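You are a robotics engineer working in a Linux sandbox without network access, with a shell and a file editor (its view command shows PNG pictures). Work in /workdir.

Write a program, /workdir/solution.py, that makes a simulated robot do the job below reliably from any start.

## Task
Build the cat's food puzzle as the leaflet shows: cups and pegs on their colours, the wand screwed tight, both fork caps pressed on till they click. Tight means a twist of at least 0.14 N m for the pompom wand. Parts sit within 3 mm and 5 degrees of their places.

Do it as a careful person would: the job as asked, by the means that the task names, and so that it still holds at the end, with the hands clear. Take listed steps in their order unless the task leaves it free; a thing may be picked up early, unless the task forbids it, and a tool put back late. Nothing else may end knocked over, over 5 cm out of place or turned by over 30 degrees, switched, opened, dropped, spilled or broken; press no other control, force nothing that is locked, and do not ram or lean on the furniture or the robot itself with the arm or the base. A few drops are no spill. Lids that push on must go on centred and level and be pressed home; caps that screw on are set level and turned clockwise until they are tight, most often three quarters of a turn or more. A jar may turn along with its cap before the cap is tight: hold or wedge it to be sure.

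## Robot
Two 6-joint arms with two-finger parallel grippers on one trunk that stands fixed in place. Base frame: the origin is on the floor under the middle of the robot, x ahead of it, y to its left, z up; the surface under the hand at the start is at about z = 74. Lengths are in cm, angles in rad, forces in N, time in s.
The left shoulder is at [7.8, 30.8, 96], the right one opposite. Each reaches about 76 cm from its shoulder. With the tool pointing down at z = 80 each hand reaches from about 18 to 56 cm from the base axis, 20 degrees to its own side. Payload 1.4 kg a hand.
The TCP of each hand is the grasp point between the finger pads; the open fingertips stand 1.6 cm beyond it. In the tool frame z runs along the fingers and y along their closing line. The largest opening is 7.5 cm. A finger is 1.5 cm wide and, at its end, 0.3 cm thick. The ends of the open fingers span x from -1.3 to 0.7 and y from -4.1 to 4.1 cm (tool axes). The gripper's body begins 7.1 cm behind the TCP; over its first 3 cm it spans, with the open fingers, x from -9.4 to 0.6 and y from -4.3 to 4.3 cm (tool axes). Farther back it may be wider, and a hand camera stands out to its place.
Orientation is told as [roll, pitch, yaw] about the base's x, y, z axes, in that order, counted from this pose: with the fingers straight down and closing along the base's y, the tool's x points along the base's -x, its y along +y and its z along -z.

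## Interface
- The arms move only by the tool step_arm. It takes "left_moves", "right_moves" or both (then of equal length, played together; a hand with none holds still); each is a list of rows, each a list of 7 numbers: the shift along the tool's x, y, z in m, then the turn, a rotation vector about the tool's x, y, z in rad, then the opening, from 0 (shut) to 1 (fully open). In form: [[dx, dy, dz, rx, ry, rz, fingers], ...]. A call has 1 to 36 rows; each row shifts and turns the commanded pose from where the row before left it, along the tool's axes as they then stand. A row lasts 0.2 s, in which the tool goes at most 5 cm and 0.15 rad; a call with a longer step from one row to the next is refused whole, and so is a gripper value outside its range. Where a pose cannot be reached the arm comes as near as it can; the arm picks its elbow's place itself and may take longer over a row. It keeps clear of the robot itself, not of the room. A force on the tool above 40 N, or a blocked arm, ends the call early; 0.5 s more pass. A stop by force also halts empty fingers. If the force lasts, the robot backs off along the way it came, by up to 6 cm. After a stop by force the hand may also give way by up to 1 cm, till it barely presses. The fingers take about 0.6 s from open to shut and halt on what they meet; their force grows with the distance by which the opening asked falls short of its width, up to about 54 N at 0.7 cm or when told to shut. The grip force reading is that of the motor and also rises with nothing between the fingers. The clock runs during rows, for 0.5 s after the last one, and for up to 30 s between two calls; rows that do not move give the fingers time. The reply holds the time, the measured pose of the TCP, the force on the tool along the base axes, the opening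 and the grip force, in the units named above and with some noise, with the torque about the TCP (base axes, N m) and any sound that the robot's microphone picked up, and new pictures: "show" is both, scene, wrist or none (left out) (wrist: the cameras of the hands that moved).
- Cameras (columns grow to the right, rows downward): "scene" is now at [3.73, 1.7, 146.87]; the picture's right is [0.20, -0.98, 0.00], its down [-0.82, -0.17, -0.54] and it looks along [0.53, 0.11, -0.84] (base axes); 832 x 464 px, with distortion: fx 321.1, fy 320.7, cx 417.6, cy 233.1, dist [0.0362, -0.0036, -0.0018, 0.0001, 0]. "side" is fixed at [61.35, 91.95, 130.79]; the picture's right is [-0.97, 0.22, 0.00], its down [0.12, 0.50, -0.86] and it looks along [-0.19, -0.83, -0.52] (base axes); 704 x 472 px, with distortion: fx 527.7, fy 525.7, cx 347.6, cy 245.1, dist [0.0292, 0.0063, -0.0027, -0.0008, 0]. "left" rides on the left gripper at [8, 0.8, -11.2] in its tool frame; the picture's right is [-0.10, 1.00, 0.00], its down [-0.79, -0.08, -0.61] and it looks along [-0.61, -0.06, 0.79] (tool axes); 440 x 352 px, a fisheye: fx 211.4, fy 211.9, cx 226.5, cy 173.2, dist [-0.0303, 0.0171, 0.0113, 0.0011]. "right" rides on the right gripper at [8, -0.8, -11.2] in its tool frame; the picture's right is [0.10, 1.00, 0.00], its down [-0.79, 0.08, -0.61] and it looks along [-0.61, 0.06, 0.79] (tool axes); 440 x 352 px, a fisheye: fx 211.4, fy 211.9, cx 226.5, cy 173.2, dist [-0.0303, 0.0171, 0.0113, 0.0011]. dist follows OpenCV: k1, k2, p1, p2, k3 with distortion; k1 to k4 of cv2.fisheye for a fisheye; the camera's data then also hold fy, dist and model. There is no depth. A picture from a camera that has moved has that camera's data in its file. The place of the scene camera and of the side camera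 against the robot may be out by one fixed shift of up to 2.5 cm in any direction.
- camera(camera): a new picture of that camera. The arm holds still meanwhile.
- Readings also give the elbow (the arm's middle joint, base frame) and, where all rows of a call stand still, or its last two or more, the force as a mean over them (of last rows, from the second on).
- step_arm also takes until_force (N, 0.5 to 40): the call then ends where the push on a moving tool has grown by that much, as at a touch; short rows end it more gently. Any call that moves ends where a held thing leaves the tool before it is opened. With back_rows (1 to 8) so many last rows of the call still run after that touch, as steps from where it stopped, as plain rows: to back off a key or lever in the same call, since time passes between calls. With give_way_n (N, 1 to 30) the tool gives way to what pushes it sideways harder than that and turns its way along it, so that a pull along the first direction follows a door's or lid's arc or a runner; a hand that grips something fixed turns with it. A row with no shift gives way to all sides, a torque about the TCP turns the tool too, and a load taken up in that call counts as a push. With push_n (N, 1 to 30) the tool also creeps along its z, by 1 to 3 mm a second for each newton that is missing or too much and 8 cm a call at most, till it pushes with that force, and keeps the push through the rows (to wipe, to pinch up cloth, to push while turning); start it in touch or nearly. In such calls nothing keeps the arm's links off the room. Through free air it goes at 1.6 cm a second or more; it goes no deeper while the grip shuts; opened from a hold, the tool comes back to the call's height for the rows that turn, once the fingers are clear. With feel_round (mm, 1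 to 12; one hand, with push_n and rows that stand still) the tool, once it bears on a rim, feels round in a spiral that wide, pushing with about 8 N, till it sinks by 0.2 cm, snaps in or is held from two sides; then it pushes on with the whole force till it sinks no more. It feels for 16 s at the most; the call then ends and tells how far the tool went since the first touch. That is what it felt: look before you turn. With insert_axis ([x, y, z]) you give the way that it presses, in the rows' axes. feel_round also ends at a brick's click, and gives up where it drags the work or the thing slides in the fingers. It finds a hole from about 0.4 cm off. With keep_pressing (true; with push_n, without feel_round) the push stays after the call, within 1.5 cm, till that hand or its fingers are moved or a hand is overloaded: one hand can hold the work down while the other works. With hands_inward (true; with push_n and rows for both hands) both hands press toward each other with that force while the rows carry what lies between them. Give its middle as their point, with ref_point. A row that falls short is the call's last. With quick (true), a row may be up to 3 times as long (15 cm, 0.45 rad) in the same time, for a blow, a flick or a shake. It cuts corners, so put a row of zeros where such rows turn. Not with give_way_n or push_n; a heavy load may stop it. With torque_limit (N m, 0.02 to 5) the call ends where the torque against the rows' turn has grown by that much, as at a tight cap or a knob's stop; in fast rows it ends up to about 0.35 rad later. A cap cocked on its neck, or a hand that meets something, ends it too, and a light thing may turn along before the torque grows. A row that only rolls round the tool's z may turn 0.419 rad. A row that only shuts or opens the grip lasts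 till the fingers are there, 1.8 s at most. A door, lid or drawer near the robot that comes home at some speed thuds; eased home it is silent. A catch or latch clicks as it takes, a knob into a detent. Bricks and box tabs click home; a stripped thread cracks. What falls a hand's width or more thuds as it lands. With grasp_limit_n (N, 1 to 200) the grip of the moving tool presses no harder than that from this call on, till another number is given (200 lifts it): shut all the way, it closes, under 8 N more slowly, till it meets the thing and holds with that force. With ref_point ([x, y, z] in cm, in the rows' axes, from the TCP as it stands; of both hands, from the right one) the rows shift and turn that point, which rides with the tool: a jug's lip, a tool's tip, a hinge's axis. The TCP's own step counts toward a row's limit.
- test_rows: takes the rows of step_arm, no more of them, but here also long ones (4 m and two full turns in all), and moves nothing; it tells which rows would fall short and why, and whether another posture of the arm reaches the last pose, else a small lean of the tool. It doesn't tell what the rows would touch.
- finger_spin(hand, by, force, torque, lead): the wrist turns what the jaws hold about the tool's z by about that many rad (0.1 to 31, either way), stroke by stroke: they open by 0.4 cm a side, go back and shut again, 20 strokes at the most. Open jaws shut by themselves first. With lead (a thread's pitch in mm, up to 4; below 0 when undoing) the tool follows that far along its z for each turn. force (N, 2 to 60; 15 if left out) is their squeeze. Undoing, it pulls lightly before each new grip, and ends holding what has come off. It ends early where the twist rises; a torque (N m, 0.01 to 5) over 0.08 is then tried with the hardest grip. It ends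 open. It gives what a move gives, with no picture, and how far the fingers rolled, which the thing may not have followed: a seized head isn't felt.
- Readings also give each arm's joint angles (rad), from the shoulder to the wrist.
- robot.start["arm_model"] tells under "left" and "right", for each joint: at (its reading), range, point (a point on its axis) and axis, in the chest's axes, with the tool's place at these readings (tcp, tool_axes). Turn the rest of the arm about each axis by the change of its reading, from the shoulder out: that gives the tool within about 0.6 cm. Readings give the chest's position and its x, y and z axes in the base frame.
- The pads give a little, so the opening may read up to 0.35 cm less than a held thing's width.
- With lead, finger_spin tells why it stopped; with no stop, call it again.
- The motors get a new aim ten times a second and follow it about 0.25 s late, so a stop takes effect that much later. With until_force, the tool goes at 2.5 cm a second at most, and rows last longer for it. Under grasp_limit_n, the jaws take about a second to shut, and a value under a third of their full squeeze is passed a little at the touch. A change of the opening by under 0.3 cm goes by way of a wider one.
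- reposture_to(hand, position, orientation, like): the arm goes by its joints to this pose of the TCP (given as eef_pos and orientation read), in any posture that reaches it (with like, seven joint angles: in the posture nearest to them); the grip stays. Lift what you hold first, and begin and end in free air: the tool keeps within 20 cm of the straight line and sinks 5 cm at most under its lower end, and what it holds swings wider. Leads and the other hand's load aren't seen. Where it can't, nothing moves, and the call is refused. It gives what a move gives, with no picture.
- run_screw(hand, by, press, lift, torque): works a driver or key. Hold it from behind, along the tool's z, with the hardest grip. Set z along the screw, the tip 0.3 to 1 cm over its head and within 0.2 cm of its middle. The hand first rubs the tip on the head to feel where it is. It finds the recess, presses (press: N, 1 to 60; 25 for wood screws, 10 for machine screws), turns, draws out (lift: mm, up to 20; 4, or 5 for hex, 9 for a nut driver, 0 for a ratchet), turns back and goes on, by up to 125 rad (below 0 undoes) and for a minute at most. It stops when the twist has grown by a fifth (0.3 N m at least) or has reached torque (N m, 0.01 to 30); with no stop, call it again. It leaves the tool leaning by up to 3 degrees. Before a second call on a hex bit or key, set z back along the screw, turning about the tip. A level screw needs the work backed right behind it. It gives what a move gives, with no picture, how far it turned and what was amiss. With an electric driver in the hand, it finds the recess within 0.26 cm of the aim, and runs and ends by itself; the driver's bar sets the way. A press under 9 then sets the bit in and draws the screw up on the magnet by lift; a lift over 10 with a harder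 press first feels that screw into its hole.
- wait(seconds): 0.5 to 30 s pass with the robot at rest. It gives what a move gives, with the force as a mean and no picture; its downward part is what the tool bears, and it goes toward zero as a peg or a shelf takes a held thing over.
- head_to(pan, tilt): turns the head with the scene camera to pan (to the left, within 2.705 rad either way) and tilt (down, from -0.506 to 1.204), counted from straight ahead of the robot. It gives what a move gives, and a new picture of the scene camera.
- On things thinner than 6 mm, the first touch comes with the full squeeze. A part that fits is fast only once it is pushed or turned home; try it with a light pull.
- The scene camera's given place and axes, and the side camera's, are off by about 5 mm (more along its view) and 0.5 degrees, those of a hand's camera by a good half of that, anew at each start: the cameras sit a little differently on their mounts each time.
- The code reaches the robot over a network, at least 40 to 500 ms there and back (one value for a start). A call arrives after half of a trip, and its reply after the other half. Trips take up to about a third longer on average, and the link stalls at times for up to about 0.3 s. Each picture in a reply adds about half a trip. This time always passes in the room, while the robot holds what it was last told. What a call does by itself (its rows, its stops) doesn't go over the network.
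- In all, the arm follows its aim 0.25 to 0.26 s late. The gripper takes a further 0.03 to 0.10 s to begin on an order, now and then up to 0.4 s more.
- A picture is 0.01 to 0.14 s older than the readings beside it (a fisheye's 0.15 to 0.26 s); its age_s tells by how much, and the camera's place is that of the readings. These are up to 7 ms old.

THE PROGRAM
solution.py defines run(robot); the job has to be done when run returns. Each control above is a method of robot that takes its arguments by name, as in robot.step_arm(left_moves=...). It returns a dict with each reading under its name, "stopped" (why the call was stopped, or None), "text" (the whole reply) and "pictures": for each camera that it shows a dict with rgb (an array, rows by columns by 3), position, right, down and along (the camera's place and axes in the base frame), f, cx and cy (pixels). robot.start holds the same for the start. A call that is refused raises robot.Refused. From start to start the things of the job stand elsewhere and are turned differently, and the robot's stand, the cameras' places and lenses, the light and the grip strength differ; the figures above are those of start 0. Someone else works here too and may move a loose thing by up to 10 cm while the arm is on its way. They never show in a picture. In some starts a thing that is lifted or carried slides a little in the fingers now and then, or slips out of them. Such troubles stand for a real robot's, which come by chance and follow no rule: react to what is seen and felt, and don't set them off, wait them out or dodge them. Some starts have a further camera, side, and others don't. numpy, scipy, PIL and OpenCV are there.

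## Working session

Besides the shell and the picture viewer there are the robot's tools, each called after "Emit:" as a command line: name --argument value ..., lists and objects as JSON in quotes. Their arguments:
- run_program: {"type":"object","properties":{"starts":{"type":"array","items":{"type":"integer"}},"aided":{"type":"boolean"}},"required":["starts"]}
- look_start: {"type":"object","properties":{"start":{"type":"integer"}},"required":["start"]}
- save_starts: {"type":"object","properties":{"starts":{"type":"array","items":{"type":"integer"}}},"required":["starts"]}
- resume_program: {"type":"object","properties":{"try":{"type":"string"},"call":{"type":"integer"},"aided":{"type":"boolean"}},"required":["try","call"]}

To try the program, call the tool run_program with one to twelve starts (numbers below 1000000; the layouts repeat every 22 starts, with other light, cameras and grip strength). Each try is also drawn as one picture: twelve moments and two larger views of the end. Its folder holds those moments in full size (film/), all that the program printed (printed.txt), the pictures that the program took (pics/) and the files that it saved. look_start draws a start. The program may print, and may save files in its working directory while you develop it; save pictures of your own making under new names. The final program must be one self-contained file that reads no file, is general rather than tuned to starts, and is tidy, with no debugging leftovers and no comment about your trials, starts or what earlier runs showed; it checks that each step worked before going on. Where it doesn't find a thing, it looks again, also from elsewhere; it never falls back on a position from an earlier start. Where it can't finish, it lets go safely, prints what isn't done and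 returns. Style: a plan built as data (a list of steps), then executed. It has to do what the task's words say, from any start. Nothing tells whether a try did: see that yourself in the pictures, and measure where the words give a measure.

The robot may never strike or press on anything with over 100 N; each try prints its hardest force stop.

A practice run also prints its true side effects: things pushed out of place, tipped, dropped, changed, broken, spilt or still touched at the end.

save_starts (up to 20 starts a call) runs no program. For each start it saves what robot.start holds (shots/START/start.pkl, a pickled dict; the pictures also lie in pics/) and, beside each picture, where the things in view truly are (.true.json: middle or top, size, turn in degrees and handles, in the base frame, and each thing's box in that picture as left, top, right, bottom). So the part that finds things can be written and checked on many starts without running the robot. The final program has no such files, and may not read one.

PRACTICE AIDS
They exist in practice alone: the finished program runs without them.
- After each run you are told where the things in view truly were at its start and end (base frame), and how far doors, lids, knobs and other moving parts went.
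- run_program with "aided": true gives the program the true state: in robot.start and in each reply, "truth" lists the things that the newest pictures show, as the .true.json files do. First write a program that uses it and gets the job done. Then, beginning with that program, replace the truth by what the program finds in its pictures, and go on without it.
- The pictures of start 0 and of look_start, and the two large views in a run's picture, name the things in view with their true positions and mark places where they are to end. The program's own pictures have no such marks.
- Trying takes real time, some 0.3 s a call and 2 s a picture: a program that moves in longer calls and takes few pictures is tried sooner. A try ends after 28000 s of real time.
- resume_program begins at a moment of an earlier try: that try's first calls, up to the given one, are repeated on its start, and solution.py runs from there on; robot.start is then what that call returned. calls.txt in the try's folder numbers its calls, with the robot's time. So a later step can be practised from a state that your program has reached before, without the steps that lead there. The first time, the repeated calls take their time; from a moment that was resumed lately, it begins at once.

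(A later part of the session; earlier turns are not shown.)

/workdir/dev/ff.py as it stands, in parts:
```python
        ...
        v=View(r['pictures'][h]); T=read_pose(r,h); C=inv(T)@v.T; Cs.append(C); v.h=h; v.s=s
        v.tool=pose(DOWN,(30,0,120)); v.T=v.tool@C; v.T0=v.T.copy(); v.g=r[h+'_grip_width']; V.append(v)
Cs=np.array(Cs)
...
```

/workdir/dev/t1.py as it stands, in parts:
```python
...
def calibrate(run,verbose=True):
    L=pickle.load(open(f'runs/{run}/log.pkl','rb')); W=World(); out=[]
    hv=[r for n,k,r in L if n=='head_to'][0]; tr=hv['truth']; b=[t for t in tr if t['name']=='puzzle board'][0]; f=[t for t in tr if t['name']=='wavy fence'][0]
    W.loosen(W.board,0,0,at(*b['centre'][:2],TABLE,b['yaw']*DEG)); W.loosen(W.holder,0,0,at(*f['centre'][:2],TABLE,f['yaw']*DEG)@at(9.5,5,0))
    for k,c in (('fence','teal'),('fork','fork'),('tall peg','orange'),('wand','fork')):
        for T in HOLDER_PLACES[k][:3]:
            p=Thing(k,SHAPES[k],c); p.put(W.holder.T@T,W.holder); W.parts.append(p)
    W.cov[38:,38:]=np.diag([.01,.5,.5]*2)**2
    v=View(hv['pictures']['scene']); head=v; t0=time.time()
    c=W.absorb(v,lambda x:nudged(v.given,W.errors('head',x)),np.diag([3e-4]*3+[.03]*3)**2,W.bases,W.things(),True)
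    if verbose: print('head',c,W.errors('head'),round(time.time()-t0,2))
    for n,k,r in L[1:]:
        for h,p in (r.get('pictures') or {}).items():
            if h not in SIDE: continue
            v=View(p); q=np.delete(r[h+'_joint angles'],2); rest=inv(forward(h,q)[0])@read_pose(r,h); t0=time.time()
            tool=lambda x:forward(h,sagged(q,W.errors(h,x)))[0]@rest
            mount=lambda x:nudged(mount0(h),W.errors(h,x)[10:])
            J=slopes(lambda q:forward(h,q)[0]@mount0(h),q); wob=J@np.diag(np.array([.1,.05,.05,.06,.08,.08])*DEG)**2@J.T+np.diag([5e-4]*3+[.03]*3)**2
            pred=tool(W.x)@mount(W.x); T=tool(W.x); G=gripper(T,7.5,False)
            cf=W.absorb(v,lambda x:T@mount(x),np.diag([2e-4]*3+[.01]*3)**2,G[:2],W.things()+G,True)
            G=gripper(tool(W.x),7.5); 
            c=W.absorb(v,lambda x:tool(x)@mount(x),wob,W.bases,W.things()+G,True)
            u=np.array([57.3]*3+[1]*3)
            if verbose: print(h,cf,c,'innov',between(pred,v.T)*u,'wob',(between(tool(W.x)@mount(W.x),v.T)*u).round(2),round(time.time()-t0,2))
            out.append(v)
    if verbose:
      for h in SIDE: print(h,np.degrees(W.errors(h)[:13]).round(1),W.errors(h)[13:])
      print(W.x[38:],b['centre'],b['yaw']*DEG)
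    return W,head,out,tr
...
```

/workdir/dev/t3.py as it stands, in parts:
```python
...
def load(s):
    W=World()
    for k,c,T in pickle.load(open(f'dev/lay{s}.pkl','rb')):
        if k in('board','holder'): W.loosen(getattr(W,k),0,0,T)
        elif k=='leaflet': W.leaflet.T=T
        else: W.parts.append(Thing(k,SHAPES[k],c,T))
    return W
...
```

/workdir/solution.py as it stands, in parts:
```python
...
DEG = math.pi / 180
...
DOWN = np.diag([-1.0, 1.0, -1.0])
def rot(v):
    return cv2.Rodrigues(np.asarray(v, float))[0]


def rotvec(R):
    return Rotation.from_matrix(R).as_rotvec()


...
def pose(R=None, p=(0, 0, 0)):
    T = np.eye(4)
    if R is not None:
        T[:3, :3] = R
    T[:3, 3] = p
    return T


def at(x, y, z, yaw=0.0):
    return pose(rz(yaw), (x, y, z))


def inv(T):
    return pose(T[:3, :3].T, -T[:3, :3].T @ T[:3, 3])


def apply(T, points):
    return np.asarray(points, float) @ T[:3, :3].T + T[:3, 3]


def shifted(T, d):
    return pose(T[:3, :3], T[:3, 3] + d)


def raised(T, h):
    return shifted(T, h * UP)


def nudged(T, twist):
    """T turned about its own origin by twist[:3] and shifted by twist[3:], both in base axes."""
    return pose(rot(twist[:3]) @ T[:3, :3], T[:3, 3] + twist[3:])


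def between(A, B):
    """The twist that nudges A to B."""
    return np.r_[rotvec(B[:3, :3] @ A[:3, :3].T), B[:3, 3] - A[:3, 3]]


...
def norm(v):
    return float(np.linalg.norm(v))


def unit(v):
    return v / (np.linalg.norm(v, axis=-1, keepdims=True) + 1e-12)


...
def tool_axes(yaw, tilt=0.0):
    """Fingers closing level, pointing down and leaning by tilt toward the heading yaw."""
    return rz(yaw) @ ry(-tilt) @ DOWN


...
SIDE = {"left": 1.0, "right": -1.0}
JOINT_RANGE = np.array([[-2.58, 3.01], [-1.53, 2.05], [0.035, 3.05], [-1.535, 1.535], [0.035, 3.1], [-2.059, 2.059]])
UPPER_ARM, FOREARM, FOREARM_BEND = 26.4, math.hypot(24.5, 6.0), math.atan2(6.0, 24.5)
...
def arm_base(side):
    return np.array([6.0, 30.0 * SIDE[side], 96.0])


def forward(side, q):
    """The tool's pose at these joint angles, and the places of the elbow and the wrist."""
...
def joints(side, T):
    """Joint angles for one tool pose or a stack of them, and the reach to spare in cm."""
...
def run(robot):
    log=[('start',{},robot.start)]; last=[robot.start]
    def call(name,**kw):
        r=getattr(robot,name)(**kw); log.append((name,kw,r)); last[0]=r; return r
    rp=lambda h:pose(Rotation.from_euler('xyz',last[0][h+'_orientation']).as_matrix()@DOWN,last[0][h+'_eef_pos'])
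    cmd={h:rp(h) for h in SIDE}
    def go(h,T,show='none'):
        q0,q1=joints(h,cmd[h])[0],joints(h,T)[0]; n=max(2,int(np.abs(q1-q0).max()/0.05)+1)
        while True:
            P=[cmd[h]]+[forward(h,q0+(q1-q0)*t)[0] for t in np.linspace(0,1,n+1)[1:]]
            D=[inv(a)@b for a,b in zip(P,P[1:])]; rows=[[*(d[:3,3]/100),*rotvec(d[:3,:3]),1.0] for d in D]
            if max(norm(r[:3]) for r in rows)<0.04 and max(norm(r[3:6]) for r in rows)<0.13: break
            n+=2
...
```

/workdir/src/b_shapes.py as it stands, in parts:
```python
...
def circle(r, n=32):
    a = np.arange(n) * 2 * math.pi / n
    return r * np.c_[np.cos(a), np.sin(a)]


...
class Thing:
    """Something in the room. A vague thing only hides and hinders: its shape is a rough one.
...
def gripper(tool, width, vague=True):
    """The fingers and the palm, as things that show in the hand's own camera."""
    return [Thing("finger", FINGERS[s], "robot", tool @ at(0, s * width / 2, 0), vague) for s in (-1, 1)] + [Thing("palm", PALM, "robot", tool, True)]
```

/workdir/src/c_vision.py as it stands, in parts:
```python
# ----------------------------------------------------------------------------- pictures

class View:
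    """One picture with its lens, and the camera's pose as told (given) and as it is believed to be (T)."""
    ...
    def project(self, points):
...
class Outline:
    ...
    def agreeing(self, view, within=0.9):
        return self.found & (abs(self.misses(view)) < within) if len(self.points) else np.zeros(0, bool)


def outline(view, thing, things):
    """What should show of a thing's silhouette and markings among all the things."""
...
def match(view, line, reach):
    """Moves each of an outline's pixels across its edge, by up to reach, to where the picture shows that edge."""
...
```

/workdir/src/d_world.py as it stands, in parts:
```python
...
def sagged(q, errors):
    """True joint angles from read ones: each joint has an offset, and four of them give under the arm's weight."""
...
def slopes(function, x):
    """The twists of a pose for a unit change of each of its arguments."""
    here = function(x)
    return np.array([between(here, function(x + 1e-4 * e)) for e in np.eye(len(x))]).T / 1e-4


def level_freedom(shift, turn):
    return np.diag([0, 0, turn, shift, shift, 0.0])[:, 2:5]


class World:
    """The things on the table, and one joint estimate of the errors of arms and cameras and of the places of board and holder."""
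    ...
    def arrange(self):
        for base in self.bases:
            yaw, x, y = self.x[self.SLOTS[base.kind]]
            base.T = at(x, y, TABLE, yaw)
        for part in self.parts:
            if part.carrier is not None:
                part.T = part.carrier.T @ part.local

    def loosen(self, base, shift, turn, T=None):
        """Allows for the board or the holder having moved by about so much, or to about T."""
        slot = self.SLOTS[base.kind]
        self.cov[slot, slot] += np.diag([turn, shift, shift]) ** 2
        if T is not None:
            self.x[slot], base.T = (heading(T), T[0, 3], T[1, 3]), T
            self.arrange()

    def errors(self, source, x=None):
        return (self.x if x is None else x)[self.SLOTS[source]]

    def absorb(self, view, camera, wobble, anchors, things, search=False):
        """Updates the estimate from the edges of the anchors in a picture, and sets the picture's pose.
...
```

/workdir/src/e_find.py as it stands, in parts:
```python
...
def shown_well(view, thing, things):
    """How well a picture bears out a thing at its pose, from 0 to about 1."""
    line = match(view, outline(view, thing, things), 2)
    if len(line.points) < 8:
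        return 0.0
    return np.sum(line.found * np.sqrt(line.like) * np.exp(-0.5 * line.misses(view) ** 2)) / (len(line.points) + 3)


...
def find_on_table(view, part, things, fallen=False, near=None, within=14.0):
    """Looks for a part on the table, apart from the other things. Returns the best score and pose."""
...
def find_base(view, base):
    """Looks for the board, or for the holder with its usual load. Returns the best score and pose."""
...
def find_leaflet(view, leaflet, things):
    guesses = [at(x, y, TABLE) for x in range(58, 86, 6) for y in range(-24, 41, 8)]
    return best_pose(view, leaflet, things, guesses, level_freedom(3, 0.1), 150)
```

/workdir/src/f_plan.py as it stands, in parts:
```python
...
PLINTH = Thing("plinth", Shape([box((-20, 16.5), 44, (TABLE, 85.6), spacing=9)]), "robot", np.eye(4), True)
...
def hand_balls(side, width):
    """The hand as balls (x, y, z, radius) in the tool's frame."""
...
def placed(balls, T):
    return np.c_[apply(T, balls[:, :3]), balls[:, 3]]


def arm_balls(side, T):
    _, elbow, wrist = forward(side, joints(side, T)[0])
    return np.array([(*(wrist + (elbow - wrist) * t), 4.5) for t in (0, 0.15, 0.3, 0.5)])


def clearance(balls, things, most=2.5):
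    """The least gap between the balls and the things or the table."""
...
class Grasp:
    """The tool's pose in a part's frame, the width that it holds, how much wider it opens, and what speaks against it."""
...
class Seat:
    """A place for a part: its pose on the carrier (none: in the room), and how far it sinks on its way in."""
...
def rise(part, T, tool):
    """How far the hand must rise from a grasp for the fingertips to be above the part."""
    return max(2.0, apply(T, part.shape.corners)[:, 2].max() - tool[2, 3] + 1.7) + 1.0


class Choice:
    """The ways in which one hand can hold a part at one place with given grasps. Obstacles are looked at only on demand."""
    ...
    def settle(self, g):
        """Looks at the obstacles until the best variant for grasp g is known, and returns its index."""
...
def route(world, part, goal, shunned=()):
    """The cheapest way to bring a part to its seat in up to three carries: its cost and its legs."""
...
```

```bash
cd /workdir
cat > src/g_arm.py <<'E'
# ----------------------------------------------------------------------------- arms

OPEN = 7.5
JOINT_PLAY = np.array([0.12, 0.05, 0.05, 0.06, 0.08, 0.08]) * DEG


class Trouble(Exception):
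    """A step did not go as it should."""


def line_of(A, B, shift, turn):
    """Poses from A, which is left out, to B, in steps no longer than these."""
    twist = between(A, B)
    n = max(1, math.ceil(norm(twist[3:]) / shift), math.ceil(norm(twist[:3]) / turn))
    return [nudged(A, twist * (i + 1) / n) for i in range(n)]


class Arm:
    """One arm with its gripper and camera. Its methods take and give true poses; aim and told are in the robot's own terms."""

    def __init__(self, robot, world, side):
        self.robot, self.world, self.side = robot, world, side
        self.note(robot.start)
        self.aim, self.opening = self.told, self.width
        self.held, self.grip = None, None
        self.camera = pose(rot(rotvec((inv(self.told) @ View(robot.start["pictures"][side]).given)[:3, :3])), (8, 0.8 * SIDE[side], -11.1))
        self.park = pose(tool_axes(45 * DEG * SIDE[side]), (22, 50 * SIDE[side], 99))

    def note(self, reply):
        self.reply = reply
        self.told = pose(Rotation.from_euler("xyz", reply[self.side + "_orientation"]).as_matrix() @ DOWN, reply[self.side + "_eef_pos"])
        self.q = np.delete(reply[self.side + "_joint angles"], 2)
        self.width = reply[self.side + "_grip_width"]

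    def mount(self, x=None):
        return nudged(self.camera, self.world.errors(self.side, x)[10:])

    def tool(self, x=None):
        """Where the tool is, by the readings."""
        return forward(self.side, sagged(self.q, self.world.errors(self.side, x)))[0] @ inv(forward(self.side, self.q)[0]) @ self.told

    def target(self):
        """Where the tool is told to be."""
        return forward(self.side, sagged(joints(self.side, self.aim)[0], self.world.errors(self.side)))[0]

    def order(self, T):
        q = true = joints(self.side, T)[0]
        for _ in range(3):
            q = q + true - sagged(q, self.world.errors(self.side))
        return forward(self.side, np.clip(q, JOINT_RANGE[:, 0] + (0, 0, FOREARM_BEND, 0, 0, 0), JOINT_RANGE[:, 1]))[0]

    def room(self, T):
        return room(self.side, T, self.world.errors(self.side)[:6])

    def move(self, *poses, opening=None, still=0, pace=3.5, look=False, **options):
        """Goes through the poses in straight lines, pace cm a row, then stands still. Returns why it was stopped, if it was."""
        self.opening = self.opening if opening is None else opening
        fingers, start, aims = float(np.clip(self.opening / OPEN, 0, 1)), self.target(), [self.aim]
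        for end in poses:
            for T in line_of(start, end, pace, pace / 30):
                aims += line_of(aims[-1], self.order(T), 4.8, 0.14)
            start = end
        aims += [aims[-1]] * (still + 3 * look)
        steps = [inv(a) @ b for a, b in zip(aims, aims[1:])]
        rows = [[*(step[:3, 3] / 100).tolist(), *rotvec(step[:3, :3]).tolist(), fingers] for step in steps]
        for i in range(0, len(rows), 36):
            last = i + 36 >= len(rows)
            self.note(self.robot.step_arm(**{self.side + "_moves": rows[i:i + 36]}, show="wrist" if look and last else "none", **options))
            self.aim = self.told if self.reply["stopped"] else aims[-1] if last else aims[i + 36]
            if self.reply["stopped"]:
                break
        return self.reply["stopped"]

    def surroundings(self, tool):
        """What the hand's camera may see, the hand and its load included."""
        if self.held is not None:
            self.held.put(tool @ self.grip)
        return self.world.things() + gripper(tool, self.width)

    def look(self, search=False):
        """The hand camera's picture at this place, with its pose fitted to the board and the holder, and the tool's pose by it."""
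        if self.side not in (self.reply.get("pictures") or {}):
            self.move(look=True)
        view = View(self.reply["pictures"][self.side])
        J = slopes(lambda q: forward(self.side, q)[0] @ self.camera, self.q) * JOINT_PLAY
        wobble = J @ J.T + np.diag([5e-4] * 3 + [0.03] * 3) ** 2
        view.counts = self.world.absorb(view, lambda x: self.tool(x) @ self.mount(x), wobble, self.world.bases, self.surroundings(self.tool()), search)
        view.tool = view.T @ inv(self.mount())
        view.things = self.surroundings(view.tool)
        return view

    def look_at_fingers(self):
        """Learns from the open fingers how the camera sits on the hand."""
        view, tool = View(self.reply["pictures"][self.side]), self.tool()
        hand = gripper(tool, self.width, vague=False)
        self.world.absorb(view, lambda x: tool @ self.mount(x), np.diag([2e-4] * 3 + [0.01] * 3) ** 2, hand[:2], self.world.things() + hand, True)

    def balls(self, T):
        balls = [placed(hand_balls(self.side, round(max(self.opening, self.width), 1)), T), arm_balls(self.side, T)]
        if self.held is not None:
            corners = self.held.shape.corners[::1 + len(self.held.shape.corners) // 50]
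            balls.append(np.c_[apply(T @ self.grip, corners), np.full(len(corners), 0.3)])
        return np.vstack(balls)

    def way_up(self, T, level):
        """Poses from T up to a level: straight up while the arm can, then from the shoulder."""
        way = [T]
        while T[2, 3] < level - 0.1 and len(way) < 30:
            above = raised(T, min(2.0, level - T[2, 3]))
            T = above if self.room(above) > min(0.4, self.room(T)) else forward(self.side, joints(self.side, T)[0] - (0, 0.035, 0, 0, 0, 0))[0]
            way.append(T)
        return way

    def travel(self, T, **options):
        """Goes to a pose by a way that is clear of all things."""
        start, things, ways = self.target(), self.world.things(without=[self.held]) + [PLINTH], []
        for level in min(start[2, 3], T[2, 3]) + np.arange(0, 25, 3):
            up, down = self.way_up(start, level), self.way_up(T, level)
            a, b = joints(self.side, up[-1])[0], joints(self.side, down[-1])[0]
            across = [forward(self.side, q)[0] for q in np.linspace(a, b, 2 + int(abs(b - a).max() / 0.035))]
            ways.append((min(clearance(self.balls(P), things) for P in across), up[1:] + across[1:] + down[-2::-1]))
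            if ways[-1][0] > 1.8:
                break
        gap, way = max(ways, key=lambda entry: entry[0])
        if gap < 0.5:
            raise Trouble("no clear way for the arm")
        if self.move(*way, **options):
            raise Trouble("the arm was stopped on its way")


E
cat > src/h_cell.py <<'E'
# ----------------------------------------------------------------------------- looking round

KIT = ([("wand", "fork")] + [("fork", "fork")] * 2 + [("fence", "teal")] * 3 + [("tall peg", "orange")] * 3 + [("drum", "purple")]
       + [("cup", colour) for colour in CUP_WELLS] + [("lid", "white")] * 3 + [("cap", "black")] * 2 + [("short peg", "green")] * 2)


class Cell:
    """The robot with its two arms and what it knows of the table."""

    def __init__(self, robot):
        self.robot, self.world = robot, World()
        self.arms = {side: Arm(robot, self.world, side) for side in SIDE}

    def park(self, but=None):
        for side, arm in self.arms.items():
            if side != but and norm(between(arm.target(), arm.park)[3:]) > 6:
                arm.travel(arm.park)

    def head_view(self, pan=0.15, tilt=0.95):
        return View(self.robot.head_to(pan=pan, tilt=tilt)["pictures"]["scene"])

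    def anchor(self, view):
        world = self.world
        return world.absorb(view, lambda x: nudged(view.given, world.errors("head", x)), np.diag([1e-3] * 3 + [0.05] * 3) ** 2,
                            world.bases, world.things(), True)

    def begin(self):
        world = self.world
        for arm in self.arms.values():
            if arm.move(*arm.way_up(arm.target(), 98)[1:], opening=OPEN, still=1):
                raise Trouble("the arm was stopped on its way")
        self.park()
        view = self.head_view()
        for base in (world.board, world.holder):
            world.loosen(base, 0, 0, find_base(view, base)[1])
            self.anchor(view)
        world.leaflet.T = find_leaflet(view, world.leaflet, world.things())[1]
        for kind, colour in KIT:
            part = Thing(kind, SHAPES[kind], colour)
            if kind in HOLDER_PLACES:
                part.put(world.holder.T @ HOLDER_PLACES[kind][sum(p.kind == kind for p in world.parts)], world.holder)
            world.parts.append(part)
        for arm in self.arms.values():
            self.calibrate(arm)
        self.anchor(view)
        world.leaflet.T = find_leaflet(view, world.leaflet, world.things())[1]
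        for part in world.parts:
            if part.T is None:
                part.put(find_on_table(view, part, world.things())[1])

    def calibrate(self, arm):
        """Looks at the board from several postures, high above everything."""
        s, base, middle = SIDE[arm.side], arm_base(arm.side), self.world.board.middle
        ahead = math.atan2(*(middle - base)[1::-1])
        own = np.array([36, 38 * s, 0])
        for tilt, yaw, back in ((20, ahead - 0.7 * s, 14), (0, ahead, 14), (40, ahead, 9), (20, ahead + 0.7 * s, 14),
                                (15, math.atan2(*(middle - own)[1::-1]), norm((middle - own)[:2]))):
            T = pose(tool_axes(yaw, tilt * DEG), (middle[0] - back * math.cos(yaw), middle[1] - back * math.sin(yaw), 94))
            for _ in range(30):
                if arm.room(T) < 2:
                    T = shifted(T, unit(((30, 30 * s, 0) - T[:3, 3]) * (1, 1, 0)))
            arm.travel(T, look=True)
            arm.look_at_fingers()
            arm.look(search=True)
        arm.travel(arm.park)


E
cat > dev/hook.py <<'E'
import pickle,time,base64,zlib,traceback,os
np.set_printoptions(precision=2,suppress=True,linewidth=200)
def say(*a):
    with open('say.txt','a') as f: print(*a,file=f)
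def tw(t): return '[%s]deg [%s]mm'%(' '.join('%.1f'%x for x in t[:3]/DEG),' '.join('%.1f'%x for x in t[3:]*10))
class Spy:
    def __init__(s,robot): s.r=robot; s.start=robot.start; s.Refused=robot.Refused; s.n=0
    def __getattr__(s,name):
        def call(**kw):
            r=getattr(s.r,name)(**kw); s.n+=1; return r
        return call
def overlay(view,things,centre,name,r=70,scale=3):
    im=cv2.resize(view.rgb,None,fx=scale,fy=scale,interpolation=cv2.INTER_CUBIC)
    for t in things:
        l=match(view,outline(view,t,getattr(view,'things',things)),2)
        if not len(l.points): continue
        for p,o in zip(view.project(apply(t.T,l.points)),l.agreeing(view)): cv2.circle(im,(int(round(((p[0]+.5)*scale-.5)*8)),int(round(((p[1]+.5)*scale-.5)*8))),8,(0,255,0) if o else (255,0,255),-1,cv2.LINE_AA,3)
    im=cv2.copyMakeBorder(im,900,900,900,900,0); x,y=(np.clip(view.project(centre),0,view.size)*scale+900).astype(int); im=im[y-r*scale:y+r*scale,x-r*scale:x+r*scale]
    if view.fisheye: im=im[::-1,::-1]
    im=np.ascontiguousarray(im); cv2.putText(im,name,(3,14),0,0.5,(255,255,0)); cv2.imwrite('o_%s.jpg'%name,im[...,::-1])
def status(arm,tag=''):
    r=arm.reply; s=arm.side
    say('  #%d'%arm.robot.n,tag,'t%.0f'%r['time_s'],'told-aim',tw(between(arm.aim,arm.told)),'F',r[s+'_force'],'Tq',r[s+'_wrist_torque'],'w',arm.width,r[s+'_finger_force'],'STOP '+str(r['stopped']) if r['stopped'] else '',*[l for l in r['text'].split('\n') if not l.startswith(('left','right','time_s','chest','head','stopped'))])
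def dump(cell,name):
    w=cell.world; ix={id(w.board):'board',id(w.holder):'holder'}
    pickle.dump(dict(x=w.x,cov=w.cov,leaf=w.leaflet.T,parts=[(p.kind,p.colour,p.T,ix.get(id(p.carrier)),p.local) for p in w.parts],n=cell.robot.n,
      arms={s:(a.aim,a.opening,None if a.held is None else w.parts.index(a.held),a.grip,a.camera) for s,a in cell.arms.items()}),open(name+'.pkl','wb'))
def restore(robot,blob):
    d=pickle.loads(base64.b64decode(blob)); cell=Cell.__new__(Cell); cell.robot=robot; robot.n=d['n']; w=cell.world=World(); w.x,w.cov,w.leaflet.T=d['x'],d['cov'],d['leaf']; w.board.T=w.holder.T=np.eye(4)
    w.parts=[Thing(k,SHAPES[k],c,T,False,getattr(w,b) if b else None,L) for k,c,T,b,L in d['parts']]; w.arrange(); cell.arms={}
    for s,(aim,o,h,g,cam) in d['arms'].items():
        a=cell.arms[s]=Arm.__new__(Arm); a.robot,a.world,a.side=robot,w,s; a.note(robot.start); a.aim,a.opening,a.held,a.grip,a.camera=aim,o,None if h is None else w.parts[h],g,cam; a.park=pose(tool_axes(45*DEG*SIDE[s]),(22,50*SIDE[s],99))
    return cell
E
cat > dev/x_lib.py <<'E'
def hold_freedom(tool,shift,turn):
    R=tool[:3,:3]; return block_diag(R*[0.006,turn,0.006],R*[shift,0.04,shift])
def refit_held(arm,view,shift=0.12,turn=0.03):
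    p=arm.held; T0=p.T; pivot=np.eye(6); d=p.T[:3,3]-view.tool[:3,3]; pivot[3:,:3]=np.cross(np.eye(3),d).T
    r=fit([view],p,view.things,pivot@hold_freedom(view.tool,shift,turn),(4,2.5,2)); arm.grip=inv(view.tool)@p.T
    say('   held',np.round(r,2),tw(between(T0,p.T)),'score %.2f'%shown_well(view,p,view.things),view.counts)
def xpick(cell,part,leg,tag,force=25):
    arm=cell.arms[leg.side]; g=leg.grasp; cell.park(but=leg.side); G=leg.turn@g.G
    tool=part.T@G; say('PICK',part.kind,leg.side,'tilt',round(math.degrees(math.acos(-tool[2,2]))),tool[:3,3],'room %.1f'%arm.room(tool))
    arm.travel(raised(tool,rise(part,part.T,tool)),opening=g.width+g.play,look=True)
    for k in range(3):
        v=arm.look(); T0=part.T; r=fit([v],part,v.things,level_freedom(0.4 if part.carrier is None else 0.05,0.001 if part.kind in ROUND else 0.08 if part.carrier is None else .005)); part.put(part.T,part.carrier)
        tool=part.T@G; err=between(v.tool,tool); status(arm,'pre'); say('   part',np.round(r,2),tw(between(T0,part.T)),'err',tw(err),v.counts)
        if k==0: overlay(v,[part]+cell.world.bases,part.middle,tag+'a')
        if k==2 or k==1 and norm(err[3:])<0.12: break
        arm.move(nudged(arm.target(),err) if k else nudged(arm.target(),err),pace=1.5,look=True)
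    arm.move(opening=0,still=1,grasp_limit_n=force,look=True); status(arm,'shut')
    E=between(np.eye(4),inv(v.tool)@part.T@G)*[0,1,0,1,0,1]; arm.held,arm.grip=part,nudged(np.eye(4),E)@inv(G)
    v=arm.look(); refit_held(arm,v)
    arm.move(raised(arm.target(),3.5),pace=0.7,look=True); status(arm,'up'); v=arm.look(); refit_held(arm,v); overlay(v,[part]+cell.world.bases,part.middle,tag+'b')
    return arm
def xhover(cell,arm,seat,g,tag,gap=0.3):
    part=arm.held; ch=Choice(cell.world,arm.side,part,seat.T,[Grasp(inv(arm.grip),g.width,g.play)]); s=ch.settle(0); S=inv(seat.T)@ch.variants[s]
    tool=ch.tools[0,s]; say('PLACE cost %.1f'%ch.costs[0,s],tool[:3,3],'room %.1f'%arm.room(tool))
    arm.travel(raised(tool,seat.depth+2),look=True)
    for k in range(5):
        v=arm.look(); status(arm,'hover'); refit_held(arm,v,0.05,0.01)
        want=raised(seat.T@S,seat.depth+gap); err=between(part.T,want); say('   err',tw(err))
        if k and norm(err[3:5])<0.05 or k==4: break
        arm.move(want@inv(part.T)@arm.target(),pace=1.0,look=True)
    overlay(v,[part]+cell.world.bases,part.T[:3,3],tag+'c')
    return S,v
def xwhere(arm,seat,S,tag=None):
    v=arm.look(); refit_held(arm,v,0.05,0.01); say('   off seat',tw(between(seat.T@S,arm.held.T)),'| by reading',tw(between(seat.T@S,arm.tool()@arm.grip)))
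    if tag: overlay(v,[arm.held]+arm.world.bases,arm.held.T[:3,3],tag)
def xrelease(cell,arm,seat,S,g,tag):
    part=arm.held; arm.move(opening=g.width+g.play,still=3); status(arm,'open'); arm.held=None; part.put(seat.T@S,seat.carrier)
    arm.move(raised(arm.target(),rise(part,part.T,arm.target())),pace=1.0,look=True); v=arm.look(); T0=part.T
    r=fit([v],part,v.things,np.diag([.02,.02,.01,.05,.05,.4])); say('   final',np.round(r,2),tw(between(T0,part.T))); part.put(part.T,seat.carrier); overlay(v,[part]+cell.world.bases,part.middle,tag+'e')
E
cat > dev/x1.py <<'E'
def run(robot):
    cell=Cell(Spy(robot)); W=cell.world
    try:
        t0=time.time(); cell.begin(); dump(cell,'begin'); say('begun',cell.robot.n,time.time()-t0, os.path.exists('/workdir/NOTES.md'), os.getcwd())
        B=BOARD_TOP; done=[]
        for i,(k,c,L,d) in enumerate([('tall peg','orange',at(*PEG_HOLES['orange'][0],B-1.1),1.1),('fork','fork',at(*FORK_SLOTS[0],B-1.2),1.2),('fence','teal',at(*FENCE_SLOTS[0],B-1.2),1.2),('cup','blue',at(*CUP_WELLS['blue'],B-1.2),1.2),('lid','white',at(*CUP_WELLS['blue'],B-1.2+2.25),0.75)]):
            seat=Seat(L,W.board,d); part=[p for p in W.parts if p.kind==k and p.colour==c][0]; tag='%d'%i
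            cost,legs=route(W,part,seat); leg=legs[0]
            if len(legs)>1: say('skip',k); continue
            arm=xpick(cell,part,leg,tag); S,v=xhover(cell,arm,seat,leg.grasp,tag); dump(cell,'hover%d'%i)
            for j in range(5):
                arm.move(raised(arm.target(),-0.5),pace=0.25,still=2); status(arm,'down'); say('     z %.2f'%((arm.tool()@arm.grip)[2,3]-seat.T[2,3]))
            xwhere(arm,seat,S,tag+'d')
            arm.move(arm.tool(),pace=0.3,still=2); status(arm,'ease')
            xrelease(cell,arm,seat,S,leg.grasp,tag)
    except Exception: say(traceback.format_exc())
E
cat > mk.sh <<'E'
#!/bin/sh
# usage: mk.sh [-s state.pkl] dev files...
cd /workdir; S=""; if [ "$1" = "-s" ]; then S=$2; shift 2; fi
cat src/[a-h]_*.py dev/hook.py "$@" > solution.py
if [ -n "$S" ]; then python3 -c "import base64,sys,pickle;print('BLOB=%r'%base64.b64encode(open('$S','rb').read()));print('call',pickle.load(open('$S','rb'))['n'],file=sys.stderr)" >> solution.py; fi
python3 -c "import ast;ast.parse(open('solution.py').read())"
E
chmod +x mk.sh; ./mk.sh dev/x_lib.py dev/x1.py
```

```text
(no output)
```

Emit:
run_program --starts '[9]'

```text
start 9: the program ran to its end; ended at 399 s after 122 calls; force stops 0; side effects: none; picture: runs/008_start9/film.png
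truly, at the start (base frame, cm): puzzle board middle [47.0, 5.7, 75.6], turned 170.0 degrees; treat cup middle [21.9, 22.3, 75.5], turned -97.0 degrees; cup lid middle [53.5, 24.8, 75.5], turned 125.0 degrees; treat cup middle [22.2, 36.0, 75.5], turned -3.0 degrees; cup lid middle [51.1, 40.5, 75.5], turned 34.0 degrees; treat cup middle [43.4, 31.3, 75.5], turned 55.0 degrees; cup lid middle [74.1, 36.0, 75.5], turned -109.0 degrees; wavy fence middle [44.0, -12.9, 76.6], turned -99.0 degrees; wavy fence middle [43.3, -16.8, 76.6], turned -99.0 degrees; wavy fence middle [42.7, -20.8, 76.6], turned -99.0 degrees; tall peg middle [56.4, -17.2, 77.9], turned -99.0 degrees; tall peg middle [52.4, -14.2, 77.9], turned -99.0 degrees; tall peg middle [50.9, -23.3, 77.9], turned -99.0 degrees; short peg middle [32.6, -28.3, 74.8], turned -103.0 degrees; short peg middle [59.9, -43.0, 76.2], turned -89.0 degrees; drum fork middle [41.9, -25.7, 78.1], turned -99.0 degrees
truly, at the end (base frame, cm): puzzle board middle [47.0, 5.7, 75.6], turned 170.0 degrees; treat cup middle [21.9, 22.3, 75.5], turned -97.0 degrees; cup lid middle [53.5, 24.8, 75.5], turned 125.0 degrees; treat cup middle [22.2, 36.0, 75.5], turned -3.0 degrees; cup lid middle [48.4, 12.2, 79.0], turned 5.0 degrees; treat cup middle [48.4, 12.2, 76.7], turned 96.0 degrees; cup lid middle [74.1, 36.0, 75.5], turned -109.0 degrees; wavy fence middle [41.3, 11.7, 77.4], turned -10.0 degrees; wavy fence middle [43.3, -16.8, 76.6], turned -99.0 degrees; wavy fence middle [42.7, -20.8, 76.6], turned -99.0 degrees; tall peg middle [56.4, -17.2, 77.9], turned -99.0 degrees; tall peg middle [40.8, -1.3, 78.7], turned -85.0 degrees; tall peg middle [50.9, -23.3, 77.9], turned -99.0 degrees; short peg middle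 [32.6, -28.3, 74.8], turned -103.0 degrees; short peg middle [59.9, -43.0, 76.2], turned -89.0 degrees; drum fork middle [59.5, -1.6, 78.9], turned 170.0 degrees
```

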